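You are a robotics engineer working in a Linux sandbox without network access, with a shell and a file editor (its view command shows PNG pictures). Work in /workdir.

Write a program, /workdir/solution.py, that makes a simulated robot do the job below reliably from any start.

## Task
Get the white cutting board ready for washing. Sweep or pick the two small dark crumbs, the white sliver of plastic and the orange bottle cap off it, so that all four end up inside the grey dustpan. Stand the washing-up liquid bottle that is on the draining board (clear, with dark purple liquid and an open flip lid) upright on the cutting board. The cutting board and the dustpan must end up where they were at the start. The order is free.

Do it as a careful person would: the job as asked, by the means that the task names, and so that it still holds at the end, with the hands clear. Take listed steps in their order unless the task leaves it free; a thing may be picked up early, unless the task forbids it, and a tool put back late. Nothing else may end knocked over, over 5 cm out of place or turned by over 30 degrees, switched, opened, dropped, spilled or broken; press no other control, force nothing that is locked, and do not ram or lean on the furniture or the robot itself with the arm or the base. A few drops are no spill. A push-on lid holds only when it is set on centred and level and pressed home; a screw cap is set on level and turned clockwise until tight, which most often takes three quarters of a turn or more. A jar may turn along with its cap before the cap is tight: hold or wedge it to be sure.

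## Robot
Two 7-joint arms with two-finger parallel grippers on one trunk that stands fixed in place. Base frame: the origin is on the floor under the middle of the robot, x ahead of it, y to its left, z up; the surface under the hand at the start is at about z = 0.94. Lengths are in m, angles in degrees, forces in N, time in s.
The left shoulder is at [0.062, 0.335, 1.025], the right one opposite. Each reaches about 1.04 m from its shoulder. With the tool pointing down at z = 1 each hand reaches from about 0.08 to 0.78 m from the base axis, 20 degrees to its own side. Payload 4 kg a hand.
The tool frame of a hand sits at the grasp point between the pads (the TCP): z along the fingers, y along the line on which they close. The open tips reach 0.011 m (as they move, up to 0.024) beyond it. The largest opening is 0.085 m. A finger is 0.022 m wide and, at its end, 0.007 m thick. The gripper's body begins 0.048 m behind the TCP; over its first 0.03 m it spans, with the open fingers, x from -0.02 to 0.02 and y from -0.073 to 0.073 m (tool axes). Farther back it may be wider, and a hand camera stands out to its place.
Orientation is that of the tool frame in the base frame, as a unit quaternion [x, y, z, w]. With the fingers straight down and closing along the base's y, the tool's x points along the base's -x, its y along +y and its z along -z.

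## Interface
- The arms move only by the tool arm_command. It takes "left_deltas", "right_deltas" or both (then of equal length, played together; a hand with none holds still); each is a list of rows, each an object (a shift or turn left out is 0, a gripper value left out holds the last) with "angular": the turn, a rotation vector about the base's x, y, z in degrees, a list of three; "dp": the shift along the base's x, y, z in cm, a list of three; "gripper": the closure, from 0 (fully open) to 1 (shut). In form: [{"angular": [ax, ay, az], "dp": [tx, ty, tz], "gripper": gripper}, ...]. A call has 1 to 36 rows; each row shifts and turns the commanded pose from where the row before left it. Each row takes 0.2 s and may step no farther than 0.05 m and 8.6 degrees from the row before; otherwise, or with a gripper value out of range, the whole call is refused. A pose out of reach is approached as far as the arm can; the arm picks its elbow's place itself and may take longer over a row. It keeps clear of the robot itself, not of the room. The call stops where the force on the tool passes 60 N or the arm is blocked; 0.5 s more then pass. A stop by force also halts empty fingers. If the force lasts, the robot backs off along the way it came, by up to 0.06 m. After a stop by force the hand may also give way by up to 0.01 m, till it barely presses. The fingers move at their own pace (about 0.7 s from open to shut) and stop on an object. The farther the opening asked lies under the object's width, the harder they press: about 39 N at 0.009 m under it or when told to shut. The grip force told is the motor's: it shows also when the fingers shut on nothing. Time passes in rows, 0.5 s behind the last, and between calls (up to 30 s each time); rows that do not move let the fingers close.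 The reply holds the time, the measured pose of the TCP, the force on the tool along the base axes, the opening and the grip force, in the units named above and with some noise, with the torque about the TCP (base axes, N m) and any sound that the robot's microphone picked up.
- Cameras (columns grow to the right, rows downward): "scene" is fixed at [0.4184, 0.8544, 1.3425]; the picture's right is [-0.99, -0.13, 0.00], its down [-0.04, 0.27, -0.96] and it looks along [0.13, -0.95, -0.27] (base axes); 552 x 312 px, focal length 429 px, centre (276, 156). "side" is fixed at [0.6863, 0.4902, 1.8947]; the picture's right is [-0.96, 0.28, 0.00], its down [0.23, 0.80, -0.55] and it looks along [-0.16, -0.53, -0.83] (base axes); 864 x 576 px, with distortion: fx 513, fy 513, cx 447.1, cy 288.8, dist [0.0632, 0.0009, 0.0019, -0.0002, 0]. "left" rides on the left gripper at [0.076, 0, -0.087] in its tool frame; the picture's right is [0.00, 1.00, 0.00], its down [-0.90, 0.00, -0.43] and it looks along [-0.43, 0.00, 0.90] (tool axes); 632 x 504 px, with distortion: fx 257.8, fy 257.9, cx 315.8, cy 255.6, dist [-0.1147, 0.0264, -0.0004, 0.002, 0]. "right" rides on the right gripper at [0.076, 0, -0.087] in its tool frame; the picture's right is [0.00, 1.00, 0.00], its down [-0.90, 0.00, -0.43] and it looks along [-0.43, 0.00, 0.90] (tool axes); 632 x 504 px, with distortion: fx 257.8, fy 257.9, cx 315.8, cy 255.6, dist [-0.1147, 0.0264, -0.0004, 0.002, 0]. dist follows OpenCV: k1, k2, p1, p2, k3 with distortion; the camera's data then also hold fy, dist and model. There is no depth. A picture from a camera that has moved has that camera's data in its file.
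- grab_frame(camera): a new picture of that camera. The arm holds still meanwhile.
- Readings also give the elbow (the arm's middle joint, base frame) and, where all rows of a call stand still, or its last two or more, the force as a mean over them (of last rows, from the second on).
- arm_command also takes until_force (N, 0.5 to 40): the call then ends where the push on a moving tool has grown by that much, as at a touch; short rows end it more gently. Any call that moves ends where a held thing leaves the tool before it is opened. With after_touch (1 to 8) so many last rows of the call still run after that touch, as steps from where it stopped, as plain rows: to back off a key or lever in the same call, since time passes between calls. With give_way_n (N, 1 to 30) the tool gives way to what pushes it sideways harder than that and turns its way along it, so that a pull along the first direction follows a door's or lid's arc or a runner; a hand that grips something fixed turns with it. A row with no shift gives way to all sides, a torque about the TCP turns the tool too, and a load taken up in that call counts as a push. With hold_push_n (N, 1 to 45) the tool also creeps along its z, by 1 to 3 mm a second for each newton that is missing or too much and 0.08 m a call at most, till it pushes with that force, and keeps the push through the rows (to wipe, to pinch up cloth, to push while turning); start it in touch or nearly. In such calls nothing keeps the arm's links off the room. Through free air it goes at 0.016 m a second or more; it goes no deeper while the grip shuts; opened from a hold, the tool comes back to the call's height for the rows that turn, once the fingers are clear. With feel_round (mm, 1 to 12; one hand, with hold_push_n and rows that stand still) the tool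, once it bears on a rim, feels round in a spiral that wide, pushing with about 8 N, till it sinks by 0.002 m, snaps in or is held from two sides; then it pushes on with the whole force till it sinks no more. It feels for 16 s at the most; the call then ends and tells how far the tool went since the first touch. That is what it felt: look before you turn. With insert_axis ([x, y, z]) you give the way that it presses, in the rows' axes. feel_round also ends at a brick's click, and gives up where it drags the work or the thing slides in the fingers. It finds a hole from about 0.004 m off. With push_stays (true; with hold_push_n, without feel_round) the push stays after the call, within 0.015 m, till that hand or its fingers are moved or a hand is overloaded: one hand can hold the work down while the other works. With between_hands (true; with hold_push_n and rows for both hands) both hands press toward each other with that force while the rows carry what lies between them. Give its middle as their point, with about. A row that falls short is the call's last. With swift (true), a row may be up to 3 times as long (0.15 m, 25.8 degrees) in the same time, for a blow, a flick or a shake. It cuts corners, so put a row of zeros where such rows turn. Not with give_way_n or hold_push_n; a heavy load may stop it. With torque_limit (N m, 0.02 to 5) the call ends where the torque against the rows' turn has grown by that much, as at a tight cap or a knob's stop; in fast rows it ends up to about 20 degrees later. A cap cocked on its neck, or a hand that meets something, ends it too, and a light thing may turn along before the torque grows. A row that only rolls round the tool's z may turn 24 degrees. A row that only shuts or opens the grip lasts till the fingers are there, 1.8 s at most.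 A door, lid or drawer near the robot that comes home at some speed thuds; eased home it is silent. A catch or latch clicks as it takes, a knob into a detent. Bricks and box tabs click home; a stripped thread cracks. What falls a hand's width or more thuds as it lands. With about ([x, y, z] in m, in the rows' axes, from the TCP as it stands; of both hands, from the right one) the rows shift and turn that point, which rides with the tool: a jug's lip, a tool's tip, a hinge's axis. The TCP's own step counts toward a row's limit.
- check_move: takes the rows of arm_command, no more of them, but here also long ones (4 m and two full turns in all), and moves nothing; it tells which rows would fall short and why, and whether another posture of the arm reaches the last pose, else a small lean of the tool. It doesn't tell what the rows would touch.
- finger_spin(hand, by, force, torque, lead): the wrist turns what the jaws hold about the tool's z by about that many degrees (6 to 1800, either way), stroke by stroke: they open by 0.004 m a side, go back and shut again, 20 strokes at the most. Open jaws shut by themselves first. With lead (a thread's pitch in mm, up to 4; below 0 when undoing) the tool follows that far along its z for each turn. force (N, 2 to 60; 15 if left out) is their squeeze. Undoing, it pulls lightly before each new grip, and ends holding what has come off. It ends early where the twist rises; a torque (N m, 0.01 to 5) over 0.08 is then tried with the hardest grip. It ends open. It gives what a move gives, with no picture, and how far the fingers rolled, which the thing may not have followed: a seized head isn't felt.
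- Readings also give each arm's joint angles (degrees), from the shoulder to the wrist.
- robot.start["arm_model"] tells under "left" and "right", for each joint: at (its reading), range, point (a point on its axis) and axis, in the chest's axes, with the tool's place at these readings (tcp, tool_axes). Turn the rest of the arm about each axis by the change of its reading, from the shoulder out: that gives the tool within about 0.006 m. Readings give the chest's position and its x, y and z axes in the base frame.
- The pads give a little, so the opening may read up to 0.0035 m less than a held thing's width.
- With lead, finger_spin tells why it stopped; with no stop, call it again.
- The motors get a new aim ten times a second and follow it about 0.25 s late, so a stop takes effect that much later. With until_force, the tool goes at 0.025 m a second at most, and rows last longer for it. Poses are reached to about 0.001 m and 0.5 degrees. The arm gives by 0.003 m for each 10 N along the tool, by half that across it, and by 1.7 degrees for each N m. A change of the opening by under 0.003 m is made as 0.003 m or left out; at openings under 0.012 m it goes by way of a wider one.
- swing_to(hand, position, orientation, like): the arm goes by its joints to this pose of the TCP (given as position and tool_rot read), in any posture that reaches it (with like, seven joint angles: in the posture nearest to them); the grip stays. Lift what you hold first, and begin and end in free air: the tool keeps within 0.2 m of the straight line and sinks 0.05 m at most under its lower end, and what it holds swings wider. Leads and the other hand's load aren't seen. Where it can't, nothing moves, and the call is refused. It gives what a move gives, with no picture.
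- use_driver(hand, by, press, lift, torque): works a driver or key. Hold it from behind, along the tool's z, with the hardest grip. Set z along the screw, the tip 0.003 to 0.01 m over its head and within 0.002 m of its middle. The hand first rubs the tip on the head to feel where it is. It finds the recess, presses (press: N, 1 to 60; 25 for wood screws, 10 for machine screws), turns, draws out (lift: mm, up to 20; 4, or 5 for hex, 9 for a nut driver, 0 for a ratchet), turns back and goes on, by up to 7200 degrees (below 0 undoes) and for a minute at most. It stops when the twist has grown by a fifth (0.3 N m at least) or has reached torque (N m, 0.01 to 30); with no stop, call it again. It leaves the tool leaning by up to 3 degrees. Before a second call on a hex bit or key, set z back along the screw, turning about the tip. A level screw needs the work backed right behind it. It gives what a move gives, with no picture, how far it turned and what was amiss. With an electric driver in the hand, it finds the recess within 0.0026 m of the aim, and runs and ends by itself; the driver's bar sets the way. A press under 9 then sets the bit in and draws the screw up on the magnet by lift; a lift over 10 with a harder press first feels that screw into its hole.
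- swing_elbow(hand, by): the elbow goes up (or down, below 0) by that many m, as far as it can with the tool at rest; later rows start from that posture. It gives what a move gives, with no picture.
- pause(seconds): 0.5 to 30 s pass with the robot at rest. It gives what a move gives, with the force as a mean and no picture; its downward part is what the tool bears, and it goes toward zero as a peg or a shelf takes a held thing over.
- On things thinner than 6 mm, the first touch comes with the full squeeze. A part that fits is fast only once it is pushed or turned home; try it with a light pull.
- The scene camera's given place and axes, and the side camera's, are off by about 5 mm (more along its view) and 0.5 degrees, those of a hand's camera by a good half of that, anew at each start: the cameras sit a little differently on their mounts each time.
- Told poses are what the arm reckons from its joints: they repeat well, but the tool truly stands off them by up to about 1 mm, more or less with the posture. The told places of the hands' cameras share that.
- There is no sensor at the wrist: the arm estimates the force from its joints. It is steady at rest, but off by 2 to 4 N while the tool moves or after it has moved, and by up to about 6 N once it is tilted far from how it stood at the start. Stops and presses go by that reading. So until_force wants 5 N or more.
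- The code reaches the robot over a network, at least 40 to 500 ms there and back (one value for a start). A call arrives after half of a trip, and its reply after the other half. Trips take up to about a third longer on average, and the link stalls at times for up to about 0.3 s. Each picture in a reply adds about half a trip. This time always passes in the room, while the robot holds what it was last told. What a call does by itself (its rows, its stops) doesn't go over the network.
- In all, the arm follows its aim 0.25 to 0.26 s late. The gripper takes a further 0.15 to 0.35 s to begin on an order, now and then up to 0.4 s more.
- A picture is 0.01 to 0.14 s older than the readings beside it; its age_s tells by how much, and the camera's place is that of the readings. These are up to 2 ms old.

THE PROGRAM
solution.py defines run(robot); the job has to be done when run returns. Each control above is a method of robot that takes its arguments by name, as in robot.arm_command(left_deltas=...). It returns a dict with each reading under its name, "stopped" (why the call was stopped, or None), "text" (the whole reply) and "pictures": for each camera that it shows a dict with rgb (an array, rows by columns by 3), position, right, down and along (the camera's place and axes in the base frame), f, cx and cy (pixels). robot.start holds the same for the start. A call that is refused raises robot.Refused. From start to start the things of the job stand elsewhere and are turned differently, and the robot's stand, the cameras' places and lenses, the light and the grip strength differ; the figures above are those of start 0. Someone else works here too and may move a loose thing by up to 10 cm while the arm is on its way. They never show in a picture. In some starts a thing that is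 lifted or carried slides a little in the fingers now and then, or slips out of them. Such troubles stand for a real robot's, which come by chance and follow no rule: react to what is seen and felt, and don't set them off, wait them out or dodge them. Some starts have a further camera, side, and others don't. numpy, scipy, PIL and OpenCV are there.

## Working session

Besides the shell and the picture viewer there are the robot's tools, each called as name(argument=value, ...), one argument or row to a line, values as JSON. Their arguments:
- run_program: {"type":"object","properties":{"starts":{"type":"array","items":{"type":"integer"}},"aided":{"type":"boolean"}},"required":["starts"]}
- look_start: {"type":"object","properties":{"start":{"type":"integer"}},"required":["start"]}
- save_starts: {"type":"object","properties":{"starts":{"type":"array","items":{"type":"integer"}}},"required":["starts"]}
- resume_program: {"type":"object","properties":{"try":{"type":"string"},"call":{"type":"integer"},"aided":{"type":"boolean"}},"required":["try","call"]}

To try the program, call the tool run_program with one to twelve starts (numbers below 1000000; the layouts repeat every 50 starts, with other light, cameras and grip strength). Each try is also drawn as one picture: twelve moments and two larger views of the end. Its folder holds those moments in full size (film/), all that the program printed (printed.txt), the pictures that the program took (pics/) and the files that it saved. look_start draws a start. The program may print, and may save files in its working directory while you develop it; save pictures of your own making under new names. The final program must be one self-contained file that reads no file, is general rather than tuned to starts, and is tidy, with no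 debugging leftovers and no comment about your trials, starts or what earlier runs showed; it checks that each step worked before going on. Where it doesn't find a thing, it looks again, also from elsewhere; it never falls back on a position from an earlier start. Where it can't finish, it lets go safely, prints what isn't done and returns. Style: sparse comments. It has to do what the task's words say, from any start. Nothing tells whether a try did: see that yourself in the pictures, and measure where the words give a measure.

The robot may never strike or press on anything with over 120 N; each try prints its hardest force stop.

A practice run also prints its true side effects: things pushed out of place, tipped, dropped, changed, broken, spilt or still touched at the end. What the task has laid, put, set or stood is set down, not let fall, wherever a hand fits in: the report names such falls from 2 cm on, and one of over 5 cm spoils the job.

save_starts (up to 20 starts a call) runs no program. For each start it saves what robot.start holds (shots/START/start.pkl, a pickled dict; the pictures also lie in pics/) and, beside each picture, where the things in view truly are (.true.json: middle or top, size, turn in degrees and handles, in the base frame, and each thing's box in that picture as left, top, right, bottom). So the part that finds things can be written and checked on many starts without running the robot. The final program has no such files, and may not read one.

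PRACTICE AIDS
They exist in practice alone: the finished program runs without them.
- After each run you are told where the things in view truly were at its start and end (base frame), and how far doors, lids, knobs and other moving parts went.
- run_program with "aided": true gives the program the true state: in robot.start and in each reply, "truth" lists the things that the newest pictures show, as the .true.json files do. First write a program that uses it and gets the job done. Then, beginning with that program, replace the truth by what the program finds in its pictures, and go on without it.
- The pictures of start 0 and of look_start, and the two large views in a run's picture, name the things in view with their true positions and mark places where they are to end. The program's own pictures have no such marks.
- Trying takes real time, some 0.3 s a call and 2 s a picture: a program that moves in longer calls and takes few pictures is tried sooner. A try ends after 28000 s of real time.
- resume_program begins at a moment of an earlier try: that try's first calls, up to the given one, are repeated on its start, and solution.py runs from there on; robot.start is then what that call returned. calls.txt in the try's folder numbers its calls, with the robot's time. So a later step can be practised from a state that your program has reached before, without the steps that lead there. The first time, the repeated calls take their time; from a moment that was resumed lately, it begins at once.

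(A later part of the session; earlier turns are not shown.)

View /workdir/dev/m1.png

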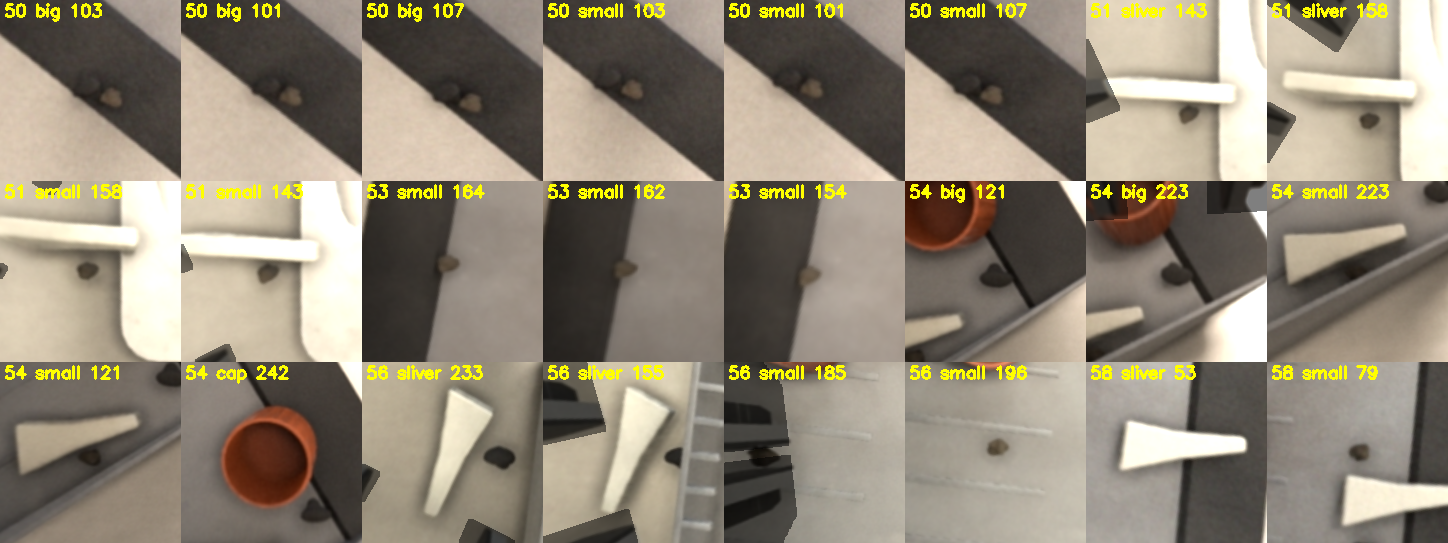

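```bash
cd /workdir && ls . src dev runs && wc -l src/* && cat src/a_head.py src/b_view.py src/b2_calib.py
```

```text
.:
dev
pics
runs
shots
solution.py
src
start0
tab.py

dev:
aided1.py
build.sh
cam0.py
data.py
drop.py
drop_.py
final.py
g1.py
k2.py
kin.py
lib0.py
m1.png
m2.png
m3.png
mkdrop.py
mont.py
p1.py
p2.py
rec.py
show.py
sl.pkl
slid.py
summ.py
t2.py
t3.py
t4.py
v1.py
v10.py
v2.py
v3.py
v4.py
v5.py
v6.py
v7.py
v8.py
v9.py

runs:
003_start0
004_start0
005_start0
005_start3
005_start4
005_start9
006_start0
006_start3
006_start4
006_start9
007_start1
007_start14
007_start29
007_start5
008_start11
008_start13
008_start17
008_start19
008_start2
008_start22
008_start26
008_start7
009_start17
009_start2
009_start7
010_start0
010_start3
010_start5
011_start14
011_start17
011_start2
011_start29
011_start5
011_start7
012_start50
012_start51
012_start53
012_start54
012_start56
012_start58

src:
a_head.py
b2_calib.py
b_view.py
c_items.py
d_bottle.py
e_hand.py
f_scene.py
g_job.py
   57 src/a_head.py
   25 src/b2_calib.py
  148 src/b_view.py
   87 src/c_items.py
   92 src/d_bottle.py
  136 src/e_hand.py
   74 src/f_scene.py
  433 src/g_job.py
 1052 total
"""Clears the cutting board into the dustpan and stands the washing-up liquid bottle on it."""
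from collections import namedtuple
from contextlib import suppress

import cv2
import numpy as np
from scipy import ndimage
from scipy.optimize import minimize
from scipy.spatial.transform import Rotation

COUNTER_Z = 0.94
BOARD_Z = COUNTER_Z + 0.011
PAN_Z = COUNTER_Z + 0.003
BOARD_HALF = np.array([0.15, 0.11])
FULL_OPENING = 0.085
SHOULDERS = {'left': np.array([0.062, 0.335, 1.025]), 'right': np.array([0.062, -0.335, 1.025])}


def heading(degrees):
    return np.array([np.cos(np.radians(degrees)), np.sin(np.radians(degrees))])


def bearing(vector):
    return np.degrees(np.arctan2(vector[1], vector[0]))


def wrap(degrees, period=360):
    return (degrees + period / 2) % period - period / 2


def distance(a, b):
    return float(np.linalg.norm(np.asarray(a)[:2] - np.asarray(b)[:2]))


def at(xy, z):
    return np.array([xy[0], xy[1], z])


def tip_reach(opening):
    """How far the finger tips stand out beyond the TCP."""
    return float(np.interp(opening, [0, 0.035, 0.05, 0.065, 0.085], [0.024, 0.023, 0.0205, 0.0175, 0.011]))


class Place(namedtuple('Place', 'xy yaw score')):
    """Where a thing lies, with its own axes u (along yaw) and v."""

    @property
    def axes(self):
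        return np.array([heading(self.yaw), heading(self.yaw + 90)])

    def local(self, xy):
        return (np.asarray(xy)[..., :2] - self.xy) @ self.axes.T

    def world(self, uv):
        return self.xy + np.asarray(uv) @ self.axes


# ---------------------------------------------------------------- pictures

class View:
    """A picture with its camera; for a hand camera, the part behind the gripper is masked."""

    def __init__(self, picture, opening=None):
        self.rgb = np.asarray(picture['rgb'], np.float32)
        self.origin = np.array(picture['position'], float)
        self.axes = np.array([picture['right'], picture['down'], picture['along']], float)
        self.focal = np.array([picture['f'], picture.get('fy', picture['f'])])
        self.centre = np.array([picture['cx'], picture['cy']])
        self.dist = np.array(picture.get('dist', np.zeros(5)), float)
        self.free = np.ones(self.rgb.shape[:2], np.float32)
        if opening is not None:
            rows, cols = np.indices(self.free.shape)
            x, y = (cols - self.centre[0]) / self.focal[0], (rows - self.centre[1]) / self.focal[1]
            between = (np.abs(x) < opening / 0.27 - 0.012) & (y < 0.55)
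            beside = y < 0.1 + 0.6 * (np.abs(x) - opening / 0.2 - 0.14)
            self.free[:] = (y < 0.1) | between | beside

    def project(self, points):
        q = (points - self.origin) @ self.axes.T
        depth = np.maximum(q[..., 2], 1e-3)
        x, y = np.clip(q[..., 0] / depth, -3, 3), np.clip(q[..., 1] / depth, -3, 3)
        k1, k2, p1, p2, k3 = self.dist
        r2 = x * x + y * y
        radial = 1 + r2 * (k1 + r2 * (k2 + r2 * k3))
        col = x * radial + 2 * p1 * x * y + p2 * (r2 + 2 * x * x)
        row = y * radial + p1 * (r2 + 2 * y * y) + 2 * p2 * x * y
        return np.stack([col, row], -1) * self.focal + self.centre

    def rays(self, pixels):
        scaled = (np.asarray(pixels, float) - self.centre) / self.focal
        flat = cv2.undistortPoints(scaled.reshape(-1, 1, 2), np.eye(3), self.dist).reshape(-1, 2)
        return np.c_[flat, np.ones(len(flat))] @ self.axes

    def sample(self, image, points):
        pixels = self.project(points).astype(np.float32)
        return cv2.remap(image, pixels[..., 0], pixels[..., 1], cv2.INTER_LINEAR)

    def sees(self, point):
        return self.sample(self.free, np.reshape(point, (1, 1, 3)))[0, 0] > 0.99

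    def rescale(self, xy, z_from, z_to):
        """Follows the line of sight through a point to another height."""
        ratio = (self.origin[2] - z_to) / (self.origin[2] - z_from)
        return self.origin[:2] + (xy - self.origin[:2]) * ratio


class TopView:
    """A picture laid onto a level plane; rows run along x and columns along y."""

    def __init__(self, view, centre, half, z, step):
        n = int(round(half / step))
        self.step, self.z = step, z
        self.corner = np.asarray(centre[:2]) - n * step
        self.xy = self.corner + np.moveaxis(np.indices((2 * n + 1, 2 * n + 1)), 0, -1) * step
        points = np.dstack([self.xy, np.full(self.xy.shape[:2], z)])
        pixels_per_step = step * view.focal[0] / np.linalg.norm(view.origin - at(centre, z))
        self.rgb = view.sample(cv2.GaussianBlur(view.rgb, (0, 0), max(0.6, 0.4 * pixels_per_step)), points)
        self.seen = cv2.erode(view.sample(view.free, points), np.ones((5, 5))) > 0.99
        self.log = np.log(self.rgb + 8)
        self.light = self.log.mean(2)


def outline(*strokes, spacing):
    """Edge points (u, v, z, normal, signed) along strokes (from, to, signed); signed ones are darker on their left."""
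    points = []
    for start, end, signed in strokes:
        start, end = np.array(start), np.array(end)
        count = max(1, round(distance(start, end) / spacing))
        for share in (np.arange(count) + 0.5) / count:
            points.append([*(start + share * (end - start)), bearing(end - start) - 90, signed])
    return np.array(points)


def match_outline(view, model, centre, reach, yaws, step, faint=0.03, stride=1):
    """Slides an edge model over the picture; gives its best place for each yaw, the best first."""
    n = int(round(reach / step / stride)) * stride
    half = n * step + np.hypot(model[:, 0], model[:, 1]).max() + 2 * step
    heights = np.round(model[:, 2] / (2 * step)) * 2 * step if step > 0.002 else model[:, 2]
    layers = {}
    for z in np.unique(heights):
        top = TopView(view, centre, half, model[heights == z, 2].mean(), step)
        slope = (cv2.Sobel(top.light, -1, 0, 1) + 1j * cv2.Sobel(top.light, -1, 1, 0)) / 8
        size = np.abs(slope) + 1e-6
        weight = top.seen * size ** 2 / (size ** 2 + faint ** 2)
        fields = [weight * (slope / size) ** 2, weight * slope / size]
        layers[z] = [ndimage.gaussian_filter(f.astype(np.complex64), 0.8) for f in fields]
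    middle = top.light.shape[0] // 2
    places = []
    for yaw in yaws:
        cells = np.round(Place(0, yaw, 0).world(model[:, :2]) / step).astype(int) + middle
        total = 0
        for (row, col), z, (normal, signed) in zip(cells, heights, model[:, 3:]):
            window = layers[z][int(signed)][row - n:row + n + 1:stride, col - n:col + n + 1:stride]
            total = total + window * np.complex64(np.exp(-1j * (2 - signed) * np.radians(normal + yaw)))
        best = np.unravel_index(np.argmax(total.real), total.shape)
        xy = np.asarray(centre[:2]) + (np.array(best) * stride - n) * step
        places.append(Place(xy, yaw, float(total.real[best]) / len(model)))
    return sorted(places, key=lambda place: -place.score)


def distinct(places):
    kept = []
    for place in places:
        if all(distance(place.xy, other.xy) > 0.02 or abs(wrap(place.yaw - other.yaw)) > 20 for other in kept):
            kept.append(place)
    return kept


def find_outline(view, model, centre, reach, yaws):
    rough = distinct(match_outline(view, model, centre, reach, yaws, 0.004))
    fine = [match_outline(view, model, place.xy, 0.009, place.yaw + np.arange(-3, 3.1), 0.0015)[0]
            for place in rough[:3]]
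    return max(fine, key=lambda place: place.score)


# ---------------------------------------------------------------- board and dustpan

HOLE_U, HOLE_HALF = 0.123, np.array([0.01, 0.04])
PAN_BACK, PAN_LIP, PAN_MOUTH, PAN_SIDE, PAN_HANDLE, PAN_WALL = -0.043, 0.127, 0.171, 0.121, -0.17, 0.046


def board_model():
    (u, v), z = BOARD_HALF, BOARD_Z
    sides = [((-u + 0.01, s * v, z), (u - 0.01, s * v, z), 0) for s in (-1, 1)]
    ends = [((s * u, -v + 0.01, z), (s * u, v - 0.01, z), 0) for s in (-1, 1)]
    hole = [((HOLE_U + s * 0.009, -0.024, z), (HOLE_U + s * 0.009, 0.024, z), 0) for s in (-1, 1)]
    return outline(*sides, *ends, *hole, spacing=0.012)


def pan_model():
    low, mid, high, v = PAN_Z - 0.001, PAN_Z + 0.02, COUNTER_Z + PAN_WALL, PAN_SIDE
    lip = outline(((PAN_MOUTH, -v, low), (PAN_MOUTH, v, low), 1),
                  ((PAN_LIP, v, low), (PAN_LIP, -v, low), 1), spacing=0.01)
    strokes = [((PAN_BACK, -v, high), (PAN_BACK, v, high), 0)]
    for s in (-1, 1):
        strokes += [((PAN_BACK, s * v, high), (0.015, s * v, high), 0),
                    ((0.08, s * v, mid), (0.115, s * v, mid), 0),
                    ((0.02, s * v, low), (PAN_MOUTH, s * v, low), 0),
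                    ((-0.15, s * 0.012, high), (-0.05, s * 0.012, high), 0)]
    return np.vstack([lip, outline(*strokes, spacing=0.014)])


BOARD_MODEL, PAN_MODEL = board_model(), pan_model()


def camera_offset(view, position, rotation):
    """How far a hand camera sits off its told place, in tool axes, judged by the dark pads of the open fingers."""
    light = cv2.GaussianBlur(np.log(view.rgb.mean(2) + 20), (0, 0), 1.0)
    corners = np.array([(0.011, -0.015), (0.011, 0.004), (0.008, 0.011), (-0.008, 0.011), (-0.011, 0.004),
                        (-0.011, -0.015)])
    rim = np.vstack([np.linspace(a, b, 7)[1:-1] for a, b in zip(corners, corners[1:])])
    shifts = np.moveaxis(np.mgrid[-18:18.1:0.5, -18:18.1:0.5], 0, -1).reshape(-1, 1, 2)
    found = []
    for side in (-1, 1):
        pixels = view.project(position + rotation.apply(np.insert(rim, 1, side * FULL_OPENING / 2, axis=1)))
        normals = np.gradient(pixels, axis=0) @ [[0, -1], [1, 0]]
        normals *= (np.sign(np.sum(normals * (pixels - pixels.mean(0)), axis=1))
                    / np.linalg.norm(normals, axis=1))[:, None]
        outside, inside = (cv2.remap(light, (pixels + shifts + s * normals).astype(np.float32), None,
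                                     cv2.INTER_LINEAR) for s in (1.5, -1.5))
        contrast = np.tanh(3 * (outside - inside)).mean(1)
        if contrast.max() < 0.45:
            return None
        found.append(shifts[np.argmax(contrast), 0])
    if abs(found[0][1] - found[1][1]) > 4 or abs(found[0][0] - found[1][0]) > 18:
        return None
    depth = (position + rotation.apply([0, 0, 0.006]) - view.origin) @ view.axes[2]
    return rotation.inv().apply(-depth * (np.mean(found, axis=0) / view.focal) @ view.axes[:2])
```

```bash
cd /workdir && cat src/c_items.py src/d_bottle.py src/e_hand.py src/f_scene.py
```

```text
# ---------------------------------------------------------------- litter

Item = namedtuple('Item', 'kind xy yaw width score')  # yaw and width: the line to close the fingers on
HEIGHTS = {'cap': 0.024, 'sliver': 0.009, 'crumb': 0.006}


def disc(cells):
    return cv2.getStructuringElement(cv2.MORPH_ELLIPSE, (int(cells) | 1,) * 2)


def blobs(mask):
    labels, count = ndimage.label(mask)
    return [labels == i + 1 for i, size in enumerate(np.bincount(labels.ravel())[1:]) if size > 8]


def spread(points):
    """Middle, long axis, length and breadth of a patch of points."""
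    sizes, axes = np.linalg.eigh(np.cov(points.T))
    return points.mean(0), bearing(axes[:, 1]), 4 * np.sqrt(sizes[1]), 4 * np.sqrt(max(sizes[0], 0))


def orange(top):
    red, green, blue = np.moveaxis(top.log, 2, 0)
    cast = np.median((red - green)[top.seen]) if top.seen.any() else 0
    mask = top.seen & (red - green - cast > 0.3) & (red - blue - cast > 0.5) & (top.rgb[..., 0] > 50)
    return cv2.morphologyEx(mask.astype(np.uint8), cv2.MORPH_OPEN, disc(0.012 / top.step)) > 0


def find_caps(view, centre, half, floor):
    top = TopView(view, centre, half + 0.04, floor + 0.019, 0.0015)
    found = []
    for blob in blobs(orange(top)):
        xy, yaw, length, breadth = spread(top.xy[blob])
        if 0.02 < breadth < 0.06 and 0.032 < length < 0.085:
            whole = top.seen[ndimage.binary_dilation(blob, iterations=2)].mean()
            found.append(Item('cap', xy, None, 0.042, float(whole)))
    return found


def find_slivers(view, centre, half, floor):
    """The sliver is a wedge that is lighter than its own shade on every side."""
    z = floor + HEIGHTS['sliver'] - 0.001
    corners = [(-0.03, 0.0115), (0, 0.0065), (0.029, 0.0035), (0.029, -0.0035), (0, -0.0065), (-0.03, -0.0115)]
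    model = outline(*[((*a, z), (*b, z), 1) for a, b in zip(corners, np.roll(corners, -1, 0))], spacing=0.004)
    inward = heading(model[:, 3]).T
    found = []
    for place in distinct(match_outline(view, model, centre, half, np.arange(0, 360, 6), 0.0015, faint=0.015))[:6]:
        place = match_outline(view, model, place.xy, 0.004, place.yaw + np.arange(-6, 7, 2), 0.001, faint=0.01)[0]
        rings = np.array([np.c_[place.world(model[:, :2] + depth * inward), model[:, 2]]
                          for depth in (0.002, -0.002, -0.012)])
        inside, outside, around = np.log(view.sample(view.rgb, rings) + 8)
        seen = view.sample(view.free, rings)[1] > 0.99
        if place.score > 0.6 and seen.mean() > 0.85 and np.median((inside - around) @ [0, 1, -1]) > -0.015:
            rise = min((inside - outside)[seen & (model[:, 3] == side)].mean() for side in set(model[seen, 3]))
            if rise > 0.085:
                found.append(Item('sliver', place.xy, place.yaw + 90, 0.02, float(rise)))
    return found


def find_crumbs(view, centre, half, floor):
    step = 0.0007 if half < 0.1 else 0.001
    top = TopView(view, centre, half + 0.02, floor + HEIGHTS['crumb'] / 2, step)
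    bright = np.exp(top.light)
    around = cv2.morphologyEx(bright, cv2.MORPH_CLOSE, disc(0.026 / step))
    darkness = 1 - bright / around
    clear = top.seen & ~ndimage.binary_dilation(orange(top), iterations=2)
    peaks = cv2.morphologyEx(darkness * clear, cv2.MORPH_OPEN, disc(0.004 / step))
    found = []
    while peaks.max() > 0.22:
        peak = np.unravel_index(np.argmax(peaks), peaks.shape)
        labels, _ = ndimage.label(peaks > 0.62 * peaks[peak])
        blob = labels == labels[peak]
        grown = cv2.dilate(blob.astype(np.uint8), disc(0.008 / step)) > 0
        ring = grown & (cv2.dilate(blob.astype(np.uint8), disc(0.004 / step)) == 0)
        peaks[grown] = 0
        if blob.sum() < 10:
            continue
        xy, yaw, length, breadth = spread(top.xy[blob])
        if 0.007 < length < 0.026 and max(0.005, 0.4 * length) < breadth and top.seen[grown].all():
            contrast = 1 - np.median(bright[blob]) / np.percentile(bright[ring], 20)
            found.append(Item('crumb', xy, yaw, length + 0.0017, float(contrast)))
    return found


FINDERS = {'cap': find_caps, 'sliver': find_slivers, 'crumb': find_crumbs}


# ---------------------------------------------------------------- bottle

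BOTTLE_HALF = np.array([0.0325, 0.021])
LIQUID, LABEL = (0.004, 0.098), (0.028, 0.114)


def purple(view):
    """How much each pixel looks like the liquid, from 0 to 1; reflections wash its colour out."""
    log = np.log(cv2.GaussianBlur(view.rgb, (0, 0), 1.0) + 8)
    red, green, blue = np.moveaxis(log - np.median(log[view.free > 0], axis=0), 2, 0)
    hue = np.clip((blue - green) / 0.14, 0, 1) * (red - green > -0.04)
    return hue * np.clip((-green - 0.15) / 0.35, 0, 1) * view.free, (blue - green > 0.17) & (red - green > 0.02)


def liquid_shape(view, place, foot, corner, shape):
    """What is seen of the liquid in a bottle that stands there, drawn into a window of the picture."""
    def ring(angles):
        return np.c_[np.cos(np.radians(angles)), np.sin(np.radians(angles))]

    def draw(unit, heights, value):
        xy = place.world(unit * BOTTLE_HALF)
        pixels = view.project(np.vstack([np.c_[xy, np.full(len(xy), foot + z)] for z in heights])) - corner
        pixels = np.round(np.clip(pixels, -1000, 2000) * 16).astype(np.int32).reshape(2, -1, 2)
        contour = cv2.convexHull(np.vstack(pixels)) if value else np.vstack([pixels[0], pixels[1][::-1]])
        cv2.fillPoly(canvas, [contour], value, cv2.LINE_AA, 4)

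    canvas = np.zeros(shape, np.uint8)
    draw(ring(np.arange(0, 360, 20)), LIQUID, 255)
    label = ring(np.linspace(220, 322, 12))
    facing = np.sum((place.local(view.origin) - label * BOTTLE_HALF) * label / BOTTLE_HALF, axis=1) > 0
    if facing.sum() > 1:
        draw(label[facing], LABEL, 0)
    return canvas / 255


def find_bottle(view, foot, allowed):
    """Fits the bottle to each purple patch; the score is the overlap of the two."""
    liquid, vivid = purple(view)
    seeds = ndimage.binary_opening(vivid & (liquid > 0.8))
    best = None
    patches = blobs(cv2.dilate(seeds.astype(np.uint8), disc(15)))
    for patch in sorted(patches, key=lambda patch: -(patch & seeds).sum())[:4]:
        rows, cols = np.nonzero(patch & seeds)
        ray = view.rays([[cols.mean(), rows.mean()]])[0]
        guess = view.origin + ray * (foot + np.mean(LIQUID) - view.origin[2]) / min(ray[2], -0.05)
        if len(rows) < 12 or not allowed(guess[:2]):
            continue
        margin = int(0.11 * view.focal[0] / np.linalg.norm(guess - view.origin))
        top, left = max(int(rows.mean()) - margin, 0), max(int(cols.mean()) - margin, 0)
        window = np.s_[top:int(rows.mean()) + margin, left:int(cols.mean()) + margin]
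        gain = (liquid[window] - 0.3) * view.free[window]

        def drawn(x):
            return liquid_shape(view, Place(x[:2] / 1000, x[2], 0), foot, (left, top), gain.shape)

        starts = [np.array([*guess[:2] * 1000, yaw]) for yaw in range(0, 360, 45)]
        fit = min((minimize(lambda x: -np.sum(drawn(x) * gain), x, method='Nelder-Mead', options={
            'initial_simplex': np.vstack([x, x + np.diag([15, 15, 25])]), 'xatol': 0.7, 'fatol': 1}) for x in starts),
            key=lambda fit: fit.fun)
        shape = drawn(fit.x)
        band = cv2.dilate(shape, disc(0.2 * margin)) - shape
        score = np.sum(shape * liquid[window]) / (np.sum(shape) + np.sum(band * liquid[window]) + 1)
        if best is None or score > best.score:
            best = Place(fit.x[:2] / 1000, fit.x[2] % 360, float(score))
    return best


def liquid_dip(view, bottle_xy):
    """Slope of the line of sight down to the far edge of the liquid's surface in a held bottle."""
    liquid, _ = purple(view)
    col = int(view.project(at(bottle_xy, view.origin[2] - 0.1))[0])
    band = ndimage.grey_opening(liquid[:, col - 25:col + 26], size=(9, 9))
    rows = np.nonzero((band > 0.3).mean(1) > 0.4)[0]
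    if len(rows) < 5:
        return None
    ray = view.rays([[col, rows[0]]])[0]
    return -ray[2] / np.hypot(ray[0], ray[1])


SPONGE_HALF = np.array([0.047, 0.032])


def find_sponge(view, centre):
    top = TopView(view, centre, 0.4, COUNTER_Z + 0.032, 0.003)
    red, green, blue = np.moveaxis(top.log - np.median(top.log[top.seen], axis=0), 2, 0)
    for blob in blobs(ndimage.binary_opening(top.seen & (green - red > 0.25) & (green - blue > 0.05))):
        xy, yaw, length, breadth = spread(top.xy[blob])
        if 0.06 < length < 0.14 and 0.04 < breadth < 0.1:
            return Place(xy, yaw, 1)
    return None


# ---------------------------------------------------------------- hands

TIP = 0.024  # top-down moves steer this point, where the shut fingers end


class Trouble(Exception):
    pass


def pointing(azimuth, tilt, flipped=False):
    """The tool tilted from straight down toward the azimuth; flipped, its camera is on the upper side."""
    turns = Rotation.from_euler('ZY', [azimuth, 180 - tilt], degrees=True)
    return turns * Rotation.from_euler('z', 180 * flipped, degrees=True)


class Hand:
    def __init__(self, robot, name):
        self.robot, self.name = robot, name
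        self.side = 1 if name == 'left' else -1
        self.shoulder = SHOULDERS[name]
        self.readings = robot.start
        self.offsets = []

    @property
    def position(self):
        return np.array(self.readings[self.name + '_position'])

    @property
    def rotation(self):
        return Rotation.from_quat(self.readings[self.name + '_tool_rot'])

    @property
    def opening(self):
        return self.readings[self.name + '_width']

    @property
    def tip(self):
        return self.position + self.rotation.apply([0, 0, TIP])

    def look(self):
        view = View(self.robot.grab_frame(camera=self.name)['pictures'][self.name], self.opening)
        if self.opening > FULL_OPENING - 0.001:
            offset = camera_offset(view, self.position, self.rotation)
            self.offsets += [] if offset is None else [offset]
        if self.offsets:
            view.origin += self.rotation.apply(np.median(self.offsets, axis=0))
        return view

    def command(self, rows, **options):
        for first in range(0, len(rows), 36):
            self.readings = self.robot.arm_command(**{self.name + '_deltas': rows[first:first + 36]}, **options)
            if self.readings['stopped']:
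                return self.readings['stopped']
        return None

    def rows(self, poses, step):
        rows, position, rotation = [], self.position, self.rotation
        for next_position, next_rotation in poses:
            shift, turn = next_position - position, (next_rotation * rotation.inv()).as_rotvec(degrees=True)
            count = int(max(1, np.ceil(np.linalg.norm(shift) / step), np.ceil(np.linalg.norm(turn) / 8.3)))
            rows += [{'dp': (100 * shift / count).tolist(), 'angular': (turn / count).tolist()} for _ in range(count)]
            position, rotation = next_position, next_rotation
        return rows

    def go(self, *poses, step=0.04, opening=None):
        """Moves through free air; False where a held thing was lost on the way."""
        rows = self.rows(poses, step)
        if opening is not None:
            rows[-1]['gripper'] = 1 - opening / FULL_OPENING
        stop = self.command(rows)
        if stop and 'held thing' in stop:
            return False
        if stop or np.linalg.norm(self.position - poses[-1][0]) > 0.015:
            raise Trouble(f'the {self.name} hand could not get where it should ({stop or "out of reach"})')
        return True

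    def shift(self, by, step=0.02):
        return self.go((self.position + by, self.rotation), step=step)

    def touch_down(self, most):
        """Sinks until it meets something; tells whether it did."""
        rows = self.rows([(self.position - [0, 0, most], self.rotation)], 0.002)
        return self.command(rows, until_force=6) is not None

    def set_opening(self, opening):
        self.command([{'gripper': float(np.clip(1 - opening / FULL_OPENING, 0, 1))}])

    def swing(self, position, rotation, like):
        self.readings = self.robot.swing_to(hand=self.name, position=list(position),
                                            orientation=rotation.as_quat().tolist(), like=like)
        if self.readings['stopped']:
            raise Trouble(f'the {self.name} arm was stopped ({self.readings["stopped"]})')

    def reaches(self, position, rotation):
        along = rotation.apply([0, 0, 1])
        wrist = position - 0.31 * along - self.shoulder
        span = np.linalg.norm(wrist)
        if span > 0.715:
            return False
        rise = np.arcsin(wrist[2] / span) - np.arccos(np.clip((span ** 2 - 0.0778) / (0.628 * span), -1, 1))
        return np.degrees(rise + np.arctan2(-along[2], np.hypot(*along[:2]))) < 110

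    def downward(self, point, azimuth, aim=(0, 0, TIP)):
        """The pose that puts the tool's point `aim` there, leaning outward no more than the reach demands."""
        outward = heading(bearing(point - self.shoulder))
        for lean in np.radians(np.arange(0, 50, 0.5)):
            rotation = Rotation.from_rotvec(lean * np.array([outward[1], -outward[0], 0])) * pointing(azimuth, 0)
            position = point - rotation.apply(aim)
            if self.reaches(position, rotation):
                return position, rotation
        raise Trouble('a place is out of reach')

    def azimuths(self, xy):
        """The turns about the vertical that the right wrist has there."""
        radial = bearing(xy[:2] - self.shoulder[:2])
        return radial - 200, radial - 10

    @property
    def azimuth(self):
        x, y, z, w = (self.rotation * pointing(0, 0).inv()).as_quat()
        middle = np.mean(self.azimuths(self.tip))
        return middle + wrap(2 * np.degrees(np.arctan2(z, w)) - middle)

    def travel(self, tips, azimuth, step=0.04, opening=None):
        """Takes the finger tips along a line of points, turning to the azimuth on the way."""
        tips = np.array([self.tip, *tips])
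        lengths = np.r_[0, np.cumsum(np.linalg.norm(np.diff(tips, axis=0), axis=1) + 1e-6)]
        count = int(np.ceil(max(lengths[-1] / (0.9 * step), abs(azimuth - self.azimuth) / 7.5)))
        poses = []
        for share in np.linspace(0, 1, count + 1)[1:]:
            tip = np.array([np.interp(share * lengths[-1], lengths, tips[:, i]) for i in range(3)])
            turn = min(self.azimuth + share * (azimuth - self.azimuth), self.azimuths(tip)[1] + 3)
            poses.append(self.downward(tip, turn))
        return self.go(*poses, step=step, opening=opening)


# ---------------------------------------------------------------- what lies where

def box_distance(place, half, xy):
    """Distance to a rectangle's rim, below 0 inside."""
    beyond = np.abs(place.local(xy)) - half
    return np.linalg.norm(np.maximum(beyond, 0), axis=-1) + np.minimum(beyond.max(-1), 0)


def patch(radius, step=0.005):
    points = np.moveaxis(np.mgrid[-radius:radius + 1e-9:step, -radius:radius + 1e-9:step], 0, -1).reshape(-1, 2)
    return points[np.linalg.norm(points, axis=1) <= radius + 1e-9]


def route(start, goal, penalty):
    """The cheapest way with at most one corner, as points 5 mm apart."""
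    corners = (start + goal) / 2 + patch(distance(start, goal) / 2 + 0.06, 0.02)
    shares = np.linspace(0, 1, 60)[:, None, None]
    costs = sum(np.linalg.norm(corners - end, axis=1) * (1 + penalty(end + shares * (corners - end))).mean(0)
                for end in (start, goal))
    corner = corners[np.argmin(costs)]
    return np.vstack([np.linspace(a, b, int(distance(a, b) / 0.005) + 2)[1:]
                      for a, b in ((start, corner), (corner, goal))])


class Scene:
    def __init__(self):
        self.board = self.pan = self.bottle = self.sponge = None

    def on_counter(self, xy):
        x, y = np.moveaxis(np.asarray(xy) - self.board.xy, -1, 0)
        return (x > -0.2) & (x < 0.42) & (y > -0.68) & (y < 0.42)

    def board_distance(self, xy):
        return box_distance(self.board, BOARD_HALF, xy)

    def hole_distance(self, xy):
        return box_distance(self.board._replace(xy=self.board.world([HOLE_U, 0])), HOLE_HALF, xy)

    def sponge_distance(self, xy):
        return box_distance(self.sponge, SPONGE_HALF, xy) if self.sponge else np.ones(np.shape(xy)[:-1])

    def pan_distance(self, xy, front=PAN_MOUTH):
        tray = self.pan._replace(xy=self.pan.world([(PAN_BACK + front) / 2, 0]))
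        return box_distance(tray, [(front - PAN_BACK) / 2, PAN_SIDE], xy)

    def in_pan(self, xy):
        return self.pan_distance(xy, PAN_LIP) < 0

    def floor(self, xy):
        """The height that a loose thing there rests on."""
        return np.select([self.board_distance(xy) < 0, self.pan_distance(xy) < 0], [BOARD_Z, PAN_Z], COUNTER_Z)

    def relief(self, xy):
        """The height that a finger meets there."""
        u, v = np.moveaxis(self.pan.local(xy), -1, 0)
        handle = (u > PAN_HANDLE - 0.005) & (u < PAN_BACK) & (np.abs(v) < 0.016)
        wall = (self.pan_distance(xy) < 0.003) & ((np.abs(v) > PAN_SIDE - 0.006) | (u < PAN_BACK + 0.016))
        wall_z = COUNTER_Z + np.interp(u, [0.015, PAN_MOUTH], [PAN_WALL, 0.003])
        return np.select([handle, wall, self.sponge_distance(xy) < 0],
                         [COUNTER_Z + 0.064, wall_z, COUNTER_Z + 0.032], self.floor(xy))

    def litter_penalty(self, xy):
        """Keeps litter away from places where it would be hard to pick up again."""
        u, v = np.moveaxis(self.pan.local(xy), -1, 0)
        handle = (u > PAN_HANDLE - 0.03) & (u < PAN_BACK + 0.02) & (np.abs(v) < 0.045)
        rim = (self.pan_distance(xy) < 0.02) & (self.pan_distance(xy, PAN_LIP) > -0.015)
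        return (60 * (self.hole_distance(xy) < 0.025) + 20 * handle + 20 * (self.sponge_distance(xy) < 0.04) + 4 * rim
                + 3 * (np.abs(self.board_distance(xy)) < 0.015) + 60 * (xy[..., 0] < self.board.xy[0] - 0.11))

    def bottle_penalty(self, xy):
        return (200 * np.clip(1 - self.sponge_distance(xy) / 0.07, 0, 1) + 3 * (np.abs(self.board_distance(xy)) < 0.04)
                + 100 * (self.pan_distance(xy) < 0.08) + 100 * (xy[..., 0] < self.board.xy[0] - 0.13))
```

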